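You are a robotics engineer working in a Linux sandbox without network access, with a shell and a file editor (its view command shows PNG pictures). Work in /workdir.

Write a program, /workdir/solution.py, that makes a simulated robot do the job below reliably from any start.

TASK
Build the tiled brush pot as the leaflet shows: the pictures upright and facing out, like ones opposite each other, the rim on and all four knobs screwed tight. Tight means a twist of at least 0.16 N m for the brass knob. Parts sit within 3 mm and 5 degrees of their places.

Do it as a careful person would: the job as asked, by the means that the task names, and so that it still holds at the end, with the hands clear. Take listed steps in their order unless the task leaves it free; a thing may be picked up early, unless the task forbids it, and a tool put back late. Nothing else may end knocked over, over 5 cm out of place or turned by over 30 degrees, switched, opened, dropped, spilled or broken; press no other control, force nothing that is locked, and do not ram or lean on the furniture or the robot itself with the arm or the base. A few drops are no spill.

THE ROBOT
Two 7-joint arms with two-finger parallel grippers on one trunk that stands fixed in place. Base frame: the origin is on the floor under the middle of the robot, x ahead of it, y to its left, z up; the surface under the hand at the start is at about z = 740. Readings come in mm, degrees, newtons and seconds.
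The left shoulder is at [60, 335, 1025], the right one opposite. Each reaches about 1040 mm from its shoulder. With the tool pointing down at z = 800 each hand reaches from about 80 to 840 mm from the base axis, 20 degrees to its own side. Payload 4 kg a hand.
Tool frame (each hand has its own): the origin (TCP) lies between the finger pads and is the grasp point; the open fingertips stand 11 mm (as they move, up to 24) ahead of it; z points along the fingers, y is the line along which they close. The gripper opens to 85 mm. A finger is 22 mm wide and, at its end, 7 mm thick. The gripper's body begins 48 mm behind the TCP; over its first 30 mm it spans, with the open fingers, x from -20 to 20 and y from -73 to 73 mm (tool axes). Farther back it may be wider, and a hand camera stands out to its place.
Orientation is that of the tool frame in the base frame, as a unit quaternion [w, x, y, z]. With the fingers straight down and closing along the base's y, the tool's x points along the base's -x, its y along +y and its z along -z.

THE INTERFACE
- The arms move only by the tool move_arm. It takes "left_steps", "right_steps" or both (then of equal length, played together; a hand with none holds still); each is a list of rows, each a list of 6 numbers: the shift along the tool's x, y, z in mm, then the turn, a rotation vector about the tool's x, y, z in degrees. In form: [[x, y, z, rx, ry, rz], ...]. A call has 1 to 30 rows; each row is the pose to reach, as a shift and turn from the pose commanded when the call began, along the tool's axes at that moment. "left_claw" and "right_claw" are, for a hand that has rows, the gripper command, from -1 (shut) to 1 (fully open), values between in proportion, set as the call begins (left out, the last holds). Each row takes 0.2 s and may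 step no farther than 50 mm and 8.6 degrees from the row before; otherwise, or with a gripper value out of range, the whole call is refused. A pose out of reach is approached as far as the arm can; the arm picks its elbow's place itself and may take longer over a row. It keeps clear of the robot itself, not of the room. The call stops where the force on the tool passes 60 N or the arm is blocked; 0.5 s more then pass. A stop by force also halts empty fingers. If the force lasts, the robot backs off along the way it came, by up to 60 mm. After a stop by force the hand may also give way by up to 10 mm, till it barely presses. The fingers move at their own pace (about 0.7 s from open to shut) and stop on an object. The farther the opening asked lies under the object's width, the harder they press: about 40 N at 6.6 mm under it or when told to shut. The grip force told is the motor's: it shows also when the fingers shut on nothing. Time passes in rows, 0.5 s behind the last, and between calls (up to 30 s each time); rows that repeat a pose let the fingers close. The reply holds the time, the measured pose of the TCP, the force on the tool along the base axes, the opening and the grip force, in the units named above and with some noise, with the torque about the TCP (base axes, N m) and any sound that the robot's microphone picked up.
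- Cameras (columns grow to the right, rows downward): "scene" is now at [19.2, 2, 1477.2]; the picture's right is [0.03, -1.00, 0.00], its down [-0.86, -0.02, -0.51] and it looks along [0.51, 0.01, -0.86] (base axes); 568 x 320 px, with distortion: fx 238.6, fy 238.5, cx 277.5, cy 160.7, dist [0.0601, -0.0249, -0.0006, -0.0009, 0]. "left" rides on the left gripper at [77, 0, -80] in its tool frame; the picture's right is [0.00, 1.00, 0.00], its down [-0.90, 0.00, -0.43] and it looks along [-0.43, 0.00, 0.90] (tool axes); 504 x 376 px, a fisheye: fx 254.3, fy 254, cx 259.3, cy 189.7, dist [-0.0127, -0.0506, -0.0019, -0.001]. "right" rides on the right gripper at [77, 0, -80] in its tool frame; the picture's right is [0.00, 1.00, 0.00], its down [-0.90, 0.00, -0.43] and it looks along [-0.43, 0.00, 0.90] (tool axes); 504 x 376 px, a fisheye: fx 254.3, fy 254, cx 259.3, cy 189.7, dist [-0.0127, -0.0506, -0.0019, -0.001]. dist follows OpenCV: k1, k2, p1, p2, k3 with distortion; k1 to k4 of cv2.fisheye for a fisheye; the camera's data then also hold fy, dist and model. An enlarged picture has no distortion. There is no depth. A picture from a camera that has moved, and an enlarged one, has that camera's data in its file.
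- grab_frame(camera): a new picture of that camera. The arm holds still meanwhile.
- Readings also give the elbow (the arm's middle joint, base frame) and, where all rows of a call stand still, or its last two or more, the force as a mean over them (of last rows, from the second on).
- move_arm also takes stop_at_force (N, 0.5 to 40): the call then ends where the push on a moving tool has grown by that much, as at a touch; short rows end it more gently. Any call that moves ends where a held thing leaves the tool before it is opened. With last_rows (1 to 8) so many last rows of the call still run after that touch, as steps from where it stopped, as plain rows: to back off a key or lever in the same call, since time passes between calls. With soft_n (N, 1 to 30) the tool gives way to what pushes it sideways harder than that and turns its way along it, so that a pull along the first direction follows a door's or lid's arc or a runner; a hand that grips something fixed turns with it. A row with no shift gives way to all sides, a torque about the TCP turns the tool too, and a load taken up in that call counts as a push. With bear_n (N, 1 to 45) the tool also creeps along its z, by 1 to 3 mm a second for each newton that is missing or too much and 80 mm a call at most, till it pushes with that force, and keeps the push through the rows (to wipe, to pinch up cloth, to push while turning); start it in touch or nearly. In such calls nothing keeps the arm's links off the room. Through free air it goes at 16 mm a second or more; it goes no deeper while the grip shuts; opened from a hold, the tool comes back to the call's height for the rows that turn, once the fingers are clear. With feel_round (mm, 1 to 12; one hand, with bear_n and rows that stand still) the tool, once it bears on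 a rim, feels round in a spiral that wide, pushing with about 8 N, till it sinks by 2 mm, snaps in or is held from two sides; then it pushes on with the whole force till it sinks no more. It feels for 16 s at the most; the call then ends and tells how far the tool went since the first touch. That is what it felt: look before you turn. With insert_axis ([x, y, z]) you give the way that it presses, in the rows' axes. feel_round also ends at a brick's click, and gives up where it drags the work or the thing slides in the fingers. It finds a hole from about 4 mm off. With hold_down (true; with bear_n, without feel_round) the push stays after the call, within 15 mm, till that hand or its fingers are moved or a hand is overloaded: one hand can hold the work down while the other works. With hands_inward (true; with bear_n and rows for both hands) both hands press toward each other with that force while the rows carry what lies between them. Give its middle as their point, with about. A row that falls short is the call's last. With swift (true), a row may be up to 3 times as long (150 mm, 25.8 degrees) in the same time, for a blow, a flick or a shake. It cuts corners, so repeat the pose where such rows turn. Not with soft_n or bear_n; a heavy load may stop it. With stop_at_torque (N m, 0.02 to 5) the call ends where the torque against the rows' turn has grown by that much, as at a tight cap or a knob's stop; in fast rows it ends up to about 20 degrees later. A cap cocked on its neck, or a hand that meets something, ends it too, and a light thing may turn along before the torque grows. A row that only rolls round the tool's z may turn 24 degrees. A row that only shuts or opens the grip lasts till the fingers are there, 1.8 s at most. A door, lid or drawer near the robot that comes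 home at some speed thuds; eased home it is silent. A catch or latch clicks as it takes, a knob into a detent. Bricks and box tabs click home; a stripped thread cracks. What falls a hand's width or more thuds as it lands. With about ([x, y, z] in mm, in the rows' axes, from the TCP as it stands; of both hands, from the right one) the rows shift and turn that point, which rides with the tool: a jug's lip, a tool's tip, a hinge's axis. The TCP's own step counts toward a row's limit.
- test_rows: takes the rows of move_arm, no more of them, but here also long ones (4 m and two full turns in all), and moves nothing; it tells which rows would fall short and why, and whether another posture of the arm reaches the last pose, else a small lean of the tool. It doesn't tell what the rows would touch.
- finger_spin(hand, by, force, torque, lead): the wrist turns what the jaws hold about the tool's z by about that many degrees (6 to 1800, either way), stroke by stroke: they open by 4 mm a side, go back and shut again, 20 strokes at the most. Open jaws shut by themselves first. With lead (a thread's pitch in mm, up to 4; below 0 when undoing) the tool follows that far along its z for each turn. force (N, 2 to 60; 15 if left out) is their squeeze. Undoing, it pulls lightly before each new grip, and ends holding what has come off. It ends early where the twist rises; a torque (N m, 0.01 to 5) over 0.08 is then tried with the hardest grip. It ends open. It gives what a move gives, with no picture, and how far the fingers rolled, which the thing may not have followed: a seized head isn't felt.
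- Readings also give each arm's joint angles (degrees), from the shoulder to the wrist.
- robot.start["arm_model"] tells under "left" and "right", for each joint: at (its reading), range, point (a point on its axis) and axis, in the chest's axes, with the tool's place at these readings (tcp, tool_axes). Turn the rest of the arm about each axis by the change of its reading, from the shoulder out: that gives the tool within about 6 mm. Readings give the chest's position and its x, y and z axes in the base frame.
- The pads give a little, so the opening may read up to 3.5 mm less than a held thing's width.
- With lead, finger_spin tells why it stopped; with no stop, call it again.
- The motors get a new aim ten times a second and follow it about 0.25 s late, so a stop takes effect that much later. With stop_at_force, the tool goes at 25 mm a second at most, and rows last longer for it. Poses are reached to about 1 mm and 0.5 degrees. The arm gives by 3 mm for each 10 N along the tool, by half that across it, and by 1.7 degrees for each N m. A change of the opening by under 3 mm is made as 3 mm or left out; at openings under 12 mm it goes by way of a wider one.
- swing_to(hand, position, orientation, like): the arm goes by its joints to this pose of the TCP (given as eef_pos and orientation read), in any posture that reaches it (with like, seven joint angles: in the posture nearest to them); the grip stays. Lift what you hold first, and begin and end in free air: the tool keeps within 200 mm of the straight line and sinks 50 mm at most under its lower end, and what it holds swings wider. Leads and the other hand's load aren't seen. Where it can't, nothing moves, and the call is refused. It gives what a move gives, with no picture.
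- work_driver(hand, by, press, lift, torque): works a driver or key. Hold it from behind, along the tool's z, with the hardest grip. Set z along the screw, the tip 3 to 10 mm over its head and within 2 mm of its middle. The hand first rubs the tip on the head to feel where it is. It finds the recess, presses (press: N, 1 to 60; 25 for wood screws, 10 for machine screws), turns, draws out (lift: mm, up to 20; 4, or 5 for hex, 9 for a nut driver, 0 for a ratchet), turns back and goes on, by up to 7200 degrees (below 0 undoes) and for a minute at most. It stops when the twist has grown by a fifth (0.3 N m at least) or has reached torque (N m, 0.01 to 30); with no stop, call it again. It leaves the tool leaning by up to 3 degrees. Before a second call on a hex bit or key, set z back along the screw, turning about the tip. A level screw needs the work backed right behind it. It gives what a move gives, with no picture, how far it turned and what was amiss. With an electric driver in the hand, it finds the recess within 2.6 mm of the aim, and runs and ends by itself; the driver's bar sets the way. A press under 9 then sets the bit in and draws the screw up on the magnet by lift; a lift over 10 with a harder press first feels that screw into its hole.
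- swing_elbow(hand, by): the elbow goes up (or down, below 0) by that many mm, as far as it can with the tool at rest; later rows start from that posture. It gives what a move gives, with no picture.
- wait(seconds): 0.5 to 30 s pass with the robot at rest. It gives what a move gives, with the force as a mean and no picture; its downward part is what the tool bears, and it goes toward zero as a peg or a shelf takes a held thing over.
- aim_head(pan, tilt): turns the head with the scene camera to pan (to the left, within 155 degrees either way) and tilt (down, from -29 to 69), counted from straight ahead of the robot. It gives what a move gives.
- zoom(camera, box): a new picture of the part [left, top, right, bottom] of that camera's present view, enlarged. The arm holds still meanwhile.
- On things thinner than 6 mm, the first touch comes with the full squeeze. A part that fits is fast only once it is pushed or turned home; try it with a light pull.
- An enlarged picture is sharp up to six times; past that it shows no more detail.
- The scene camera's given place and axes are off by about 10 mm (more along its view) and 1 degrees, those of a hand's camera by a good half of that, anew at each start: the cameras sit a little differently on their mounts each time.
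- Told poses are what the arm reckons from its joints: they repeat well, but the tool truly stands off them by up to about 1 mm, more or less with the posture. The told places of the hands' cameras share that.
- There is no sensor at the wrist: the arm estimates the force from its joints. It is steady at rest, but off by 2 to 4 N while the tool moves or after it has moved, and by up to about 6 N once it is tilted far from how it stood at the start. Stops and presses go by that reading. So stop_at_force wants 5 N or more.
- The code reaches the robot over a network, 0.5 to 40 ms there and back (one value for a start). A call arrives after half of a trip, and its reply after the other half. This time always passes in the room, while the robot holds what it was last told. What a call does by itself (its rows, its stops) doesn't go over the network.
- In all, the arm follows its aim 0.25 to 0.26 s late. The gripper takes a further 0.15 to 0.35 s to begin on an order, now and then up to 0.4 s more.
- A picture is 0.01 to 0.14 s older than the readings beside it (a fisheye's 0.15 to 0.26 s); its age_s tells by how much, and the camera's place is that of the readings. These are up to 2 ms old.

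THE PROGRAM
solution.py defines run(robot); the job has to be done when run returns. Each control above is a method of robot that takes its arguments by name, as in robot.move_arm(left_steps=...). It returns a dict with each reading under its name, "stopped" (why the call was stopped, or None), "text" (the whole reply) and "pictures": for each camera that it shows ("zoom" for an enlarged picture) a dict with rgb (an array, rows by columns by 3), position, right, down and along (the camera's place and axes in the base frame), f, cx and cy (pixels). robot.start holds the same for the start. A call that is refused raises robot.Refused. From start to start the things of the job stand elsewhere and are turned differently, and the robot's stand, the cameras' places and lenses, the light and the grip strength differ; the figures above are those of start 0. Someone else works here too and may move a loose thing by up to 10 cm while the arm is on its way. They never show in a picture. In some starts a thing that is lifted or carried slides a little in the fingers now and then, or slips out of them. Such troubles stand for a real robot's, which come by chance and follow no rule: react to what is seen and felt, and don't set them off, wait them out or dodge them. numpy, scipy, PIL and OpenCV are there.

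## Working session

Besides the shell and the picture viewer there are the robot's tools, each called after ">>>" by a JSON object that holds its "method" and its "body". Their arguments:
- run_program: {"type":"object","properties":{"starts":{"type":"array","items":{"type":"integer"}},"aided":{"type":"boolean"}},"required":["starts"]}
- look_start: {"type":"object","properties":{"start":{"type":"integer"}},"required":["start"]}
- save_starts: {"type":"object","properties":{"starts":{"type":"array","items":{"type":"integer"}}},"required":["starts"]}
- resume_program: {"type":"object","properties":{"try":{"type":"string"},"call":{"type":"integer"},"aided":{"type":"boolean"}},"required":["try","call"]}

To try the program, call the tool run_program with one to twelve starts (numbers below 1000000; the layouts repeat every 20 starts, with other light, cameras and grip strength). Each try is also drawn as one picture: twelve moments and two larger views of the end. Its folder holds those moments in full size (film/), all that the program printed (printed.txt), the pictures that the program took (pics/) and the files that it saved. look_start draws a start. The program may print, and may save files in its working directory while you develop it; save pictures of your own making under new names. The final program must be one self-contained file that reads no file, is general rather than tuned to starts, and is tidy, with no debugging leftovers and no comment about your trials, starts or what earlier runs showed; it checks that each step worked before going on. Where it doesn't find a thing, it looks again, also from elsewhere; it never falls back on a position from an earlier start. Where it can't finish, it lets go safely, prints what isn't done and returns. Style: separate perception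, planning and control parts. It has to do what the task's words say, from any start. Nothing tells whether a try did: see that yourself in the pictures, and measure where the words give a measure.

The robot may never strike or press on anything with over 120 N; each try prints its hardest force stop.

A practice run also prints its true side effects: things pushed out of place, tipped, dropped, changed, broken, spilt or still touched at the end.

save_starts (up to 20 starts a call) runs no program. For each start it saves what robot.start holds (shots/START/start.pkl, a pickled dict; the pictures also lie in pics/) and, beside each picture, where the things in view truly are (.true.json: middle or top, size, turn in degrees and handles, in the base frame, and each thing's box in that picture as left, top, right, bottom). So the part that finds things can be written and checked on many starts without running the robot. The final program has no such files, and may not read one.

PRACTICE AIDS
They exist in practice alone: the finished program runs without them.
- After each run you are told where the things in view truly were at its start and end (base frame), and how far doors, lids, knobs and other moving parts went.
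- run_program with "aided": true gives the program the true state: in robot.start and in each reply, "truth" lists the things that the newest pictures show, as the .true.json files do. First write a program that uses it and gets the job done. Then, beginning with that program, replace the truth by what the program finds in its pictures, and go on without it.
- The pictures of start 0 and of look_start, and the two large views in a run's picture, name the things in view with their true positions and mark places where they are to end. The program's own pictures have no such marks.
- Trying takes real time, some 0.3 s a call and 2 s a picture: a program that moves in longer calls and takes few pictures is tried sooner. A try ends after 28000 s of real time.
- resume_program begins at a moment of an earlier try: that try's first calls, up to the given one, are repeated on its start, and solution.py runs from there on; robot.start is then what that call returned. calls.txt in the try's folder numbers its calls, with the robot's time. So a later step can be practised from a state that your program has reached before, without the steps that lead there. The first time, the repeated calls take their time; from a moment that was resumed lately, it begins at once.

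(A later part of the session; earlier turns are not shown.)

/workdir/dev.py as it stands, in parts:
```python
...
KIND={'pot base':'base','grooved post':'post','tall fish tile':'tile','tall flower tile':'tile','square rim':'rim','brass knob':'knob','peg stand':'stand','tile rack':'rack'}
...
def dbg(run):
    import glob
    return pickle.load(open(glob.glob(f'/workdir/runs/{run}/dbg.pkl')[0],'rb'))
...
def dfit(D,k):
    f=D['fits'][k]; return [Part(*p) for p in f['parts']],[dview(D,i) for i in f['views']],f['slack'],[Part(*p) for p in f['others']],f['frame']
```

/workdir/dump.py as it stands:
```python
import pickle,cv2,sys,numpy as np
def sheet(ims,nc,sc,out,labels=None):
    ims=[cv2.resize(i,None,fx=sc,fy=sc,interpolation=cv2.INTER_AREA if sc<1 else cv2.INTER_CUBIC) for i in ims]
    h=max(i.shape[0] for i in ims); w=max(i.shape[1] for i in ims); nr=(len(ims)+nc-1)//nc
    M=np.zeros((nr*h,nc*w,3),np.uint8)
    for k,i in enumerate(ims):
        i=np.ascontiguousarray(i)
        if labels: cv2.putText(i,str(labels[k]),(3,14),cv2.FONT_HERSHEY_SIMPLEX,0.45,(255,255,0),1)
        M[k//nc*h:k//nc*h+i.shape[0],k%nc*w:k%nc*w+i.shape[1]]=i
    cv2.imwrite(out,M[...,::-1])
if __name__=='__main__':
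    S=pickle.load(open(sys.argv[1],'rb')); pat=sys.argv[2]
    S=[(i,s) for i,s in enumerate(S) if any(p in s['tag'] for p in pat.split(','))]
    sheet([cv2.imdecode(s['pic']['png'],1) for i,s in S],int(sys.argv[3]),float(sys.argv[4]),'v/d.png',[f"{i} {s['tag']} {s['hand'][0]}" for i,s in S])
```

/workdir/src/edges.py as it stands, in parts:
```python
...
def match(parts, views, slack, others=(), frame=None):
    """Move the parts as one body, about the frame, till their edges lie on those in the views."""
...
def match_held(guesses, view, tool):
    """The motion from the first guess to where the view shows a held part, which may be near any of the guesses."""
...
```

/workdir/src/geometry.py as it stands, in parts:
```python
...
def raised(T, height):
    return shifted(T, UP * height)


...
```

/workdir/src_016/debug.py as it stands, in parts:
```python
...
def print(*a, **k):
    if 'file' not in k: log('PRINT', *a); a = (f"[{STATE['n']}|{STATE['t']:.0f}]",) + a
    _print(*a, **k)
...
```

```bash
cd /workdir && cat > t24.py <<'EOF'
# held-part check: new hypothesis test on all check_load views of run 016
from dev import *
import glob
for run in sys.argv[1:]:
    D=dbg(run); seen=set(); out=[]
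    for k,f in enumerate(D['fits']):
        if f['who']!='check_load' or f['views'][0] in seen: continue
        seen.add(f['views'][0]); P,V,_,O,frame=dfit(D,k); p=P[0]; s=D['views'][f['views'][0]]
        G=[p]+[p.at(raised(p.pose,-d)) for d in np.arange(7,HANDLING[p.kind].slide,7)]
        t0=time.time()
        sup=[match([p],V,IN_FINGERS,frame=frame).support]+[match([g],V,SLIPPED,frame=frame).support for g in G]
        m=match_held(G,V[0],frame); q=p.at(m.motion@p.pose)
        ts=[t for t in s['truth'] if KIND.get(t['name'])==p.kind]
        t=min(ts,key=lambda t:np.linalg.norm(t['centre']-q.middle)) if ts else None
        print(run,k,p.kind,np.round(sup,2),f's{m.support:.2f} d',(q.middle-p.middle).round(1),'err',(q.middle-t['centre']).round(1) if t else '',flush=True)
EOF
(python t24.py 016_start20 016_start21 016_start22 016_start23 016_start24 016_start25 > /tmp/a.txt &  python t24.py 016_start32 016_start33 016_start34 016_start35 016_start36 016_start37 > /tmp/b.txt; wait); cat /tmp/a.txt /tmp/b.txt | cut -c5-
```

```text
start20 38 post [0.64 0.64 0.63 0.63 0.65 0.63] s0.64 d [ 0.5  0.7 -0.9] err [-0.5  0.   0.3]
start20 46 post [0.53 0.53 0.54 0.53 0.34 0.22] s0.53 d [ 0.2 -0.1 -0.9] err [ 0.3 -0.5 -0.2]
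start20 54 post [0.6  0.59 0.59 0.6  0.58 0.22] s0.60 d [ 0.  -0.2  0.2] err [ 0.4 -0.6  1.1]
start20 62 post [0.57 0.57 0.55 0.57 0.25 0.22] s0.57 d [ 0.5 -0.4  0.4] err [-0.2 -0.5  0.7]
start20 70 tile [0.49 0.5  0.49 0.28 0.29 0.29] s0.49 d [-0.2  1.3  0.6] err [1.2 1.6 1. ]
start20 78 tile [0.47 0.47 0.48 0.26 0.26 0.29] s0.47 d [ 1.   0.8 -0.1] err [ 0.2  0.9 -0.1]
start20 86 tile [0.65 0.64 0.64 0.34 0.38 0.38] s0.65 d [0.6 2.3 0.1] err [1.  1.8 0.2]
start20 94 tile [0.6  0.6  0.6  0.33 0.34 0.3 ] s0.60 d [0.3 0.2 0.5] err [-0.1  1.7  0.4]
start21 38 post [0.69 0.69 0.69 0.69 0.34 0.31] s0.69 d [ 0.3 -0.7  0.1] err [ 1.  -1.6  0.7]
start21 46 post [0.61 0.61 0.61 0.61 0.61 0.31] s0.61 d [ 0.6 -0.5  0.3] err [ 1.2 -1.5  0.8]
start21 54 post [0.61 0.61 0.61 0.62 0.62 0.26] s0.61 d [ 0.  -1.   0.3] err [ 0.9 -1.   0.8]
start21 62 post [0.56 0.57 0.57 0.56 0.27 0.23] s0.56 d [ 0.4 -1.3  0.2] err [ 0.6 -1.7  0.7]
start21 70 tile [0.45 0.45 0.44 0.23 0.24 0.28] s0.45 d [ 1.  -1.9 -0.1] err [ 1.5 -1.3  0.3]
start21 78 tile [0.53 0.53 0.53 0.53 0.32 0.33] s0.53 d [ 0.3 -0.1  0.7] err [ 1.2 -1.6  1.2]
start21 104 tile [0.57 0.57 0.58 0.25 0.24 0.21] s0.57 d [-0.1 -1.1  0.3] err [ 1.2 -0.8  1.1]
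start21 130 tile [0.41 0.45 0.33 0.33 0.19 0.27] s0.41 d [ 1.4 -0.7 -6.9] err [ 0.8 -1.6  0.7]
start22 38 post [0.57 0.57 0.57 0.57 0.57 0.57] s0.57 d [-1.6 -0.  -2.7] err [-0.3 -0.1  0. ]
start22 46 post [0.77 0.77 0.76 0.77 0.77 0.75] s0.77 d [ 0.1  0.3 -0.4] err [ 0.2 -0.3  0.3]
start22 54 post [0.58 0.6  0.6  0.59 0.59 0.29] s0.58 d [ 0.3  0.3 -2.8] err [0.3 0.5 0.2]
start22 62 post [0.56 0.57 0.57 0.56 0.56 0.28] s0.56 d [-0.1  0.2 -1.9] err [-0.4  0.4 -0.2]
start22 64 post [0.36 0.38 0.37 0.36 0.37 0.21] s0.36 d [-0.5 -1.1 -2.6] err [-0.3 -0.8 -0.6]
start22 72 tile [0.55 0.55 0.56 0.53 0.25 0.28] s0.55 d [-0.5 -0.5 -3.6] err [-0.4  0.   1. ]
start22 74 tile [0.5  0.52 0.51 0.45 0.26 0.28] s0.50 d [-0.4 -0.6 -0.1] err [-0.5 -0.   0.3]
start22 79 tile [0.48 0.41 0.41 0.41 0.29 0.3 ] s0.48 d [ 0.4  0.3 -4.4] err [ 0.2 -0.6  0.7]
start22 87 tile [0.64 0.65 0.64 0.64 0.65 0.29] s0.64 d [-0.8 -0.3 -0.9] err [-0.  -0.1  0.2]
start22 95 tile [0.66 0.67 0.66 0.67 0.34 0.33] s0.66 d [-1.5 -1.5 -0.5] err [-0.5 -0.5  0.1]
start22 103 tile [0.59 0.59 0.59 0.59 0.18 0.15] s0.59 d [-0.7 -0.5 -4.7] err [ 0.  -0.1  0.7]
start23 38 post [0.67 0.67 0.68 0.67 0.68 0.29] s0.67 d [-0.6  0.3  0.2] err [-0.6 -0.1  0.1]
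start23 46 post [0.55 0.57 0.57 0.57 0.34 0.27] s0.55 d [-0.1 -0.1  0. ] err [ 0.3 -0.1 -0. ]
start23 54 post [0.55 0.57 0.55 0.55 0.27 0.25] s0.55 d [0.2 0.1 0. ] err [0.  0.2 0.6]
start23 93 post [0.57 0.56 0.56 0.57 0.56 0.28] s0.57 d [0.8 0.1 0.1] err [0.6 0.6 0.7]
start24 38 post [0.22 0.63 0.62 0.62 0.63 0.63] s0.63 d [  0.   -0.4 -19.7] err [ 0.8 -0.5  0. ]
start24 40 post [0.15 0.17 0.44 0.44 0.44 0.44] s0.44 d [ -0.8   1.6 -20. ] err [ 0.5  0.3 -0.2]
start24 45 post [0.2  0.57 0.57 0.6  0.59 0.59] s0.60 d [ -1.1   1.4 -19.9] err [ 0.5 -0.7 -0.2]
start24 80 post [0.51 0.51 0.51 0.51 0.5  0.16] s0.51 d [ 0.7 -0.5  0.3] err [ 1.  -0.5  0.3]
start24 82 post [0.52 0.4  0.51 0.52 0.51 0.15] s0.52 d [0.3 0.5 0.2] err [ 0.7 -0.   0.8]
start24 87 post [0.53 0.52 0.53 0.53 0.53 0.18] s0.53 d [-0.1 -0.5 -0.4] err [ 1.  -0.1 -0.1]
start24 89 post [0.49 0.41 0.43 0.41 0.36 0.14] s0.49 d [-0.2  0.   0.1] err [ 1.3 -0.5  0.4]
start25 38 post [0.67 0.67 0.67 0.67 0.67 0.27] s0.67 d [ 0.5  1.7 -0.4] err [0.8 1.1 0.1]
start25 46 post [0.55 0.55 0.55 0.55 0.26 0.23] s0.55 d [ 0.4  1.4 -0.1] err [0.4 1.9 0.4]
start25 54 post [0.55 0.55 0.54 0.51 0.26 0.25] s0.55 d [ 0.8  1.3 -0.5] err [ 0.1  1.7 -0.1]
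start25 62 post [0.56 0.56 0.55 0.55 0.34 0.22] s0.56 d [ 0.5  1.2 -0.1] err [0.7 1.8 0.1]
start25 70 tile [0.63 0.63 0.63 0.63 0.37 0.37] s0.63 d [ 0.7  2.2 -0.2] err [ 0.5  1.1 -0.1]
start25 78 tile [0.64 0.64 0.64 0.64 0.37 0.32] s0.64 d [ 0.9  0.2 -0.2] err [1.1 1.  0.6]
start25 86 tile [0.57 0.56 0.56 0.26 0.29 0.26] s0.57 d [0.1 1.2 0.7] err [0.8 1.  0.5]
start25 94 tile [0.58 0.54 0.58 0.58 0.28 0.33] s0.58 d [2.4 1.  0.4] err [1.2 1.1 0.3]
start25 103 rim [0.71 0.71 0.71] s0.71 d [ 0.7  1.5 -0.4] err [0.3 1.7 0.2]
start25 114 knob [0.51 0.5  0.09] s0.51 d [ 1.4 -0.4  0.2] err [0.9 1.4 0.6]
start25 138 knob [0.49 0.47 0.46] s0.49 d [ 1.9 -0.2  0.4] err [0.9 1.5 0.1]
start25 140 knob [0.48 0.48 0.48] s0.48 d [-0.2 -0.   0.5] err [ 0.1  1.5 -0.3]
start25 145 knob [0.48 0.48 0.48] s0.48 d [-0.   0.2 -0.1] err [ 1.2  1.5 -0. ]
start25 181 knob [0.44 0.45 0.45] s0.44 d [ 0.8  1.2 -0.3] err [0.9 1.5 0.1]
start25 205 knob [0.47 0.44 0.38] s0.47 d [ 0.8  0.7 -0.1] err [1.2 1.2 0.3]
start32 38 post [0.55 0.55 0.56 0.55 0.55 0.22] s0.55 d [ 1.8 -0.2 -0.8] err [ 0.5 -0.  -0.7]
start32 46 post [0.54 0.5  0.53 0.5  0.53 0.53] s0.54 d [-0.8 -0.3 -1. ] err [ 1.2  0.9 -0.1]
start32 54 post [0.62 0.64 0.63 0.62 0.63 0.27] s0.62 d [0.7 0.5 0. ] err [0.6 0.5 0.4]
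start32 62 post [0.45 0.44 0.45 0.44 0.09 0.14] s0.45 d [ 1.6 -1.1 -0.7] err [ 1.2 -0.1  0.9]
start32 70 tile [0.55 0.53 0.55 0.29 0.35 0.33] s0.55 d [ 0.9 -0.7  0.5] err [ 0.5 -0.1  1. ]
start32 78 tile [0.57 0.57 0.57 0.25 0.26 0.31] s0.57 d [1.3 0.4 0.5] err [ 1.2 -0.2 -0. ]
start32 86 tile [0.61 0.44 0.61 0.61 0.31 0.29] s0.61 d [1.5 0.3 0. ] err [1.7 0.6 0.9]
start32 94 tile [0.61 0.61 0.62 0.34 0.31 0.31] s0.61 d [ 1.3 -0.1  1.2] err [2.  0.2 0.7]
start32 103 rim [0.78 0.78 0.78] s0.78 d [-0.1  0.  -0.2] err [-0.1 -1.   0.4]
start32 127 knob [0.52 0.54 0.05] s0.52 d [ 1.6 -0.8  1.4] err [ 1.7 -0.1  0.1]
start32 171 knob [0.6  0.6  0.58] s0.60 d [ 1.  -0.8  0. ] err [ 0.9 -0.4 -0.3]
start33 38 post [0.53 0.54 0.53 0.54 0.53 0.2 ] s0.53 d [ 0.3  1.  -0.3] err [ 0.9  0.9 -0.1]
start33 46 post [0.54 0.54 0.55 0.53 0.21 0.21] s0.54 d [0.1 1.6 1.4] err [0.3 0.8 0.1]
start33 54 post [0.56 0.57 0.57 0.57 0.56 0.23] s0.56 d [0.3 0.5 0.4] err [0.6 0.6 0.8]
start33 62 post [0.58 0.59 0.59 0.58 0.59 0.21] s0.58 d [ 0.4 -0.1  0. ] err [0.4 0.1 0.1]
start33 70 tile [0.68 0.68 0.68 0.53 0.46 0.45] s0.68 d [-1.2  1.3 -0.7] err [-1.   0.3 -0.2]
start33 78 tile [0.68 0.68 0.68 0.68 0.35 0.35] s0.68 d [-0.7 -0.5 -5.1] err [-1.6  0.4 -0.2]
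start33 86 tile [0.62 0.61 0.61 0.61 0.34 0.33] s0.62 d [-1.9  0.8  0. ] err [-1.2  0.6  1. ]
start34 43 post [0.61 0.63 0.62 0.62 0.34 0.26] s0.61 d [-0.8  1.  -0.1] err [-1.   1.   0.4]
start34 51 post [0.61 0.59 0.61 0.59 0.6  0.3 ] s0.61 d [0.2 0.4 0.1] err [ 0.7  0.3 -0. ]
start34 59 post [0.55 0.56 0.57 0.56 0.23 0.23] s0.55 d [0.2 0.1 0. ] err [ 0.6 -0.1 -0.4]
start34 67 post [0.66 0.65 0.65 0.65 0.33 0.25] s0.66 d [0.1 0.  0.2] err [ 0.5 -0.   0.5]
start34 75 tile [0.52 0.52 0.52 0.52 0.29 0.3 ] s0.52 d [0.1 0.3 0.3] err [0.6 0.5 0.8]
start34 83 tile [0.36 0.38 0.38 0.37 0.2  0.17] s0.36 d [1.  0.7 0.1] err [-0.   1.2  0.6]
start34 91 tile [0.65 0.65 0.65 0.65 0.65 0.36] s0.65 d [ 0.4  0.3 -0.5] err [-0.2  0.7 -0.2]
start34 99 tile [0.48 0.48 0.48 0.47 0.27 0.28] s0.48 d [-0.5  0.2  0.3] err [-0.3  1.6  0.2]
start34 108 rim [0.65 0.65 0.65] s0.65 d [0.1 0.2 0.3] err [ 0.1 -0.3  0.1]
start34 119 knob [0.56 0.56 0.55] s0.56 d [ 0.2  0.4 -0. ] err [ 0.4  0.  -0.3]
start34 143 knob [0.35 0.37 0.37] s0.35 d [ 0.5  1.  -0.7] err [-0.4  1.6 -0.4]
start34 167 knob [0.37 0.37 0.15] s0.37 d [0.1 1.1 0.3] err [-1.2  1.1 -0.1]
start35 38 post [0.62 0.63 0.63 0.61 0.66 0.25] s0.62 d [-0.3  0.1  0.1] err [0.  0.7 0.6]
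start35 46 post [0.45 0.46 0.45 0.45 0.45 0.18] s0.45 d [-0.5 -0.3  0.1] err [-0.7  0.6 -0.3]
start35 54 post [0.51 0.51 0.51 0.5  0.49 0.16] s0.51 d [ 0.6 -0.   0.4] err [0.5 0.1 0.4]
start35 62 post [0.55 0.56 0.57 0.56 0.57 0.23] s0.55 d [-0.1  0.2  0.4] err [-0.1  0.5  0.6]
start35 70 tile [0.6  0.6  0.57 0.61 0.26 0.43] s0.60 d [-1.3 -1.9 -0. ] err [-0.8 -1.1  0.6]
start35 78 tile [0.53 0.53 0.52 0.52 0.4  0.37] s0.53 d [-0.8  0.8  0.2] err [-0.7 -0.2  0.8]
start35 86 tile [0.56 0.55 0.55 0.55 0.29 0.3 ] s0.56 d [ 0.3 -0.7 -0.2] err [ 0.6 -1.5  1.2]
start35 94 tile [0.47 0.41 0.52 0.31 0.29 0.23] s0.47 d [ 0.8 -1.   3. ] err [ 1.8 -1.2  2.4]
start35 103 rim [0.61 0.61 0.6 ] s0.61 d [-0.6  0.7 -0.6] err [-0.1  0.8  0.6]
start35 128 knob [0.55 0.55 0.04] s0.55 d [ 0.1 -0.2  0.9] err [ 0.6 -0.1  0.2]
start35 152 knob [0.37 0.38 0.02] s0.37 d [-1.2 -1.  -0. ] err [-0.1 -1.3  0. ]
start35 176 knob [0.52 0.57 0.51] s0.52 d [-0.5 -0.6 -0.4] err [-1.  -1.3 -0.4]
start36 38 post [0.65 0.65 0.64 0.64 0.65 0.65] s0.65 d [ 0.1  0.  -0.2] err [-0.5 -0.2  0.7]
start36 46 post [0.52 0.53 0.52 0.55 0.53 0.2 ] s0.52 d [-0.4  0.3 -0.5] err [-0.6 -1.7 -0.4]
start36 54 post [0.56 0.58 0.58 0.57 0.58 0.22] s0.56 d [-0.7  0.1  0.5] err [-1.1 -0.8 -0. ]
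start36 62 post [0.57 0.58 0.56 0.56 0.24 0.28] s0.57 d [-0.3  0.7 -0.1] err [-0.4 -0.2 -0.7]
start36 70 tile [0.42 0.43 0.41 0.4  0.24 0.2 ] s0.42 d [ 1.6 -1.5  0.1] err [ 0.7 -1.4  0.4]
start36 78 tile [0.47 0.43 0.48 0.4  0.24 0.22] s0.47 d [ 0.  -1.7  0.5] err [ 0.5 -1.4  1.4]
start36 86 tile [0.61 0.62 0.62 0.62 0.51 0.53] s0.61 d [ 0.1 -2.4 -0.3] err [-0.2 -0.4  0.4]
start36 94 tile [0.6  0.6  0.6  0.41 0.42 0.42] s0.60 d [ 0.  -0.2  0.3] err [ 0.3 -0.8  0.6]
start36 116 rim [0.69 0.7  0.69] s0.69 d [-0.5 -0.2 -0.2] err [-1.1 -0.5  0.2]
start36 127 knob [0.55 0.55 0.11] s0.55 d [-0.1 -0.3  0.2] err [-0.3 -1.   0.1]
start36 151 knob [0.5  0.51 0.51] s0.50 d [-0.7  0.1 -0.3] err [-1.4 -0.4  0.4]
start36 195 knob [0.47 0.44 0.48] s0.47 d [-0.7 -0.  -0.5] err [ 0.  -0.9  0.3]
start36 219 knob [0.47 0.47 0.05] s0.47 d [-0.4  0.4  0.5] err [-1.4 -0.5  0. ]
start37 38 post [0.63 0.63 0.63 0.63 0.63 0.28] s0.63 d [ 0.5  1.5 -0.3] err [0.1 1.6 0.5]
start37 46 post [0.57 0.59 0.59 0.58 0.58 0.25] s0.57 d [ 0.4  1.7 -0.6] err [ 0.6  1.2 -0.1]
start37 54 post [0.56 0.56 0.56 0.56 0.27 0.25] s0.56 d [ 0.3  1.7 -2.7] err [-0.1  0.8 -0.4]
start37 62 post [0.27 0.26 0.62 0.63 0.63 0.63] s0.63 d [ -0.   -0.  -23.1] err [-0.  -0.3 -0.5]
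start37 70 tile [0.44 0.39 0.38 0.23 0.12 0.2 ] s0.44 d [0.3 2.4 0.3] err [0.2 1.1 1. ]
start37 78 tile [0.49 0.51 0.52 0.27 0.27 0.29] s0.49 d [ 0.8 -0.2  0.1] err [ 0.   0.5 -0. ]
start37 86 tile [0.61 0.61 0.61 0.61 0.29 0.29] s0.61 d [1.6 2.1 0.1] err [0.6 1.  0.9]
start37 94 tile [0.54 0.56 0.55 0.55 0.27 0.27] s0.54 d [-0.2  1.  -4.4] err [0.9 1.  0.7]
start37 96 tile [0.59 0.59 0.59 0.59 0.22 0.23] s0.59 d [-0.3  0.   0.3] err [0.5 1.3 0.1]
start37 101 tile [0.55 0.55 0.55 0.54 0.26 0.3 ] s0.55 d [ 0.1 -0.1 -0.4] err [0.2 1.3 0.1]
start37 110 rim [0.7 0.7 0.7] s0.70 d [ 0.5  0.  -0.1] err [0.6 0.3 0.7]
start37 121 knob [0.53 0.54 0.54] s0.53 d [ 0.8  1.1 -0.4] err [0.4 1.2 0.4]
start37 145 knob [0.36 0.39 0.08] s0.36 d [0.7 0.3 0.5] err [0.  1.6 0.4]
start37 183 knob [0.37 0.36 0.39] s0.37 d [0.9 0.2 0.4] err [0.5 0.1 0.2]
start37 207 knob [0.06 0.34 0.06] s0.34 d [0.5 0.9 0.2] err [ 0.5  1.1 -0. ]
```

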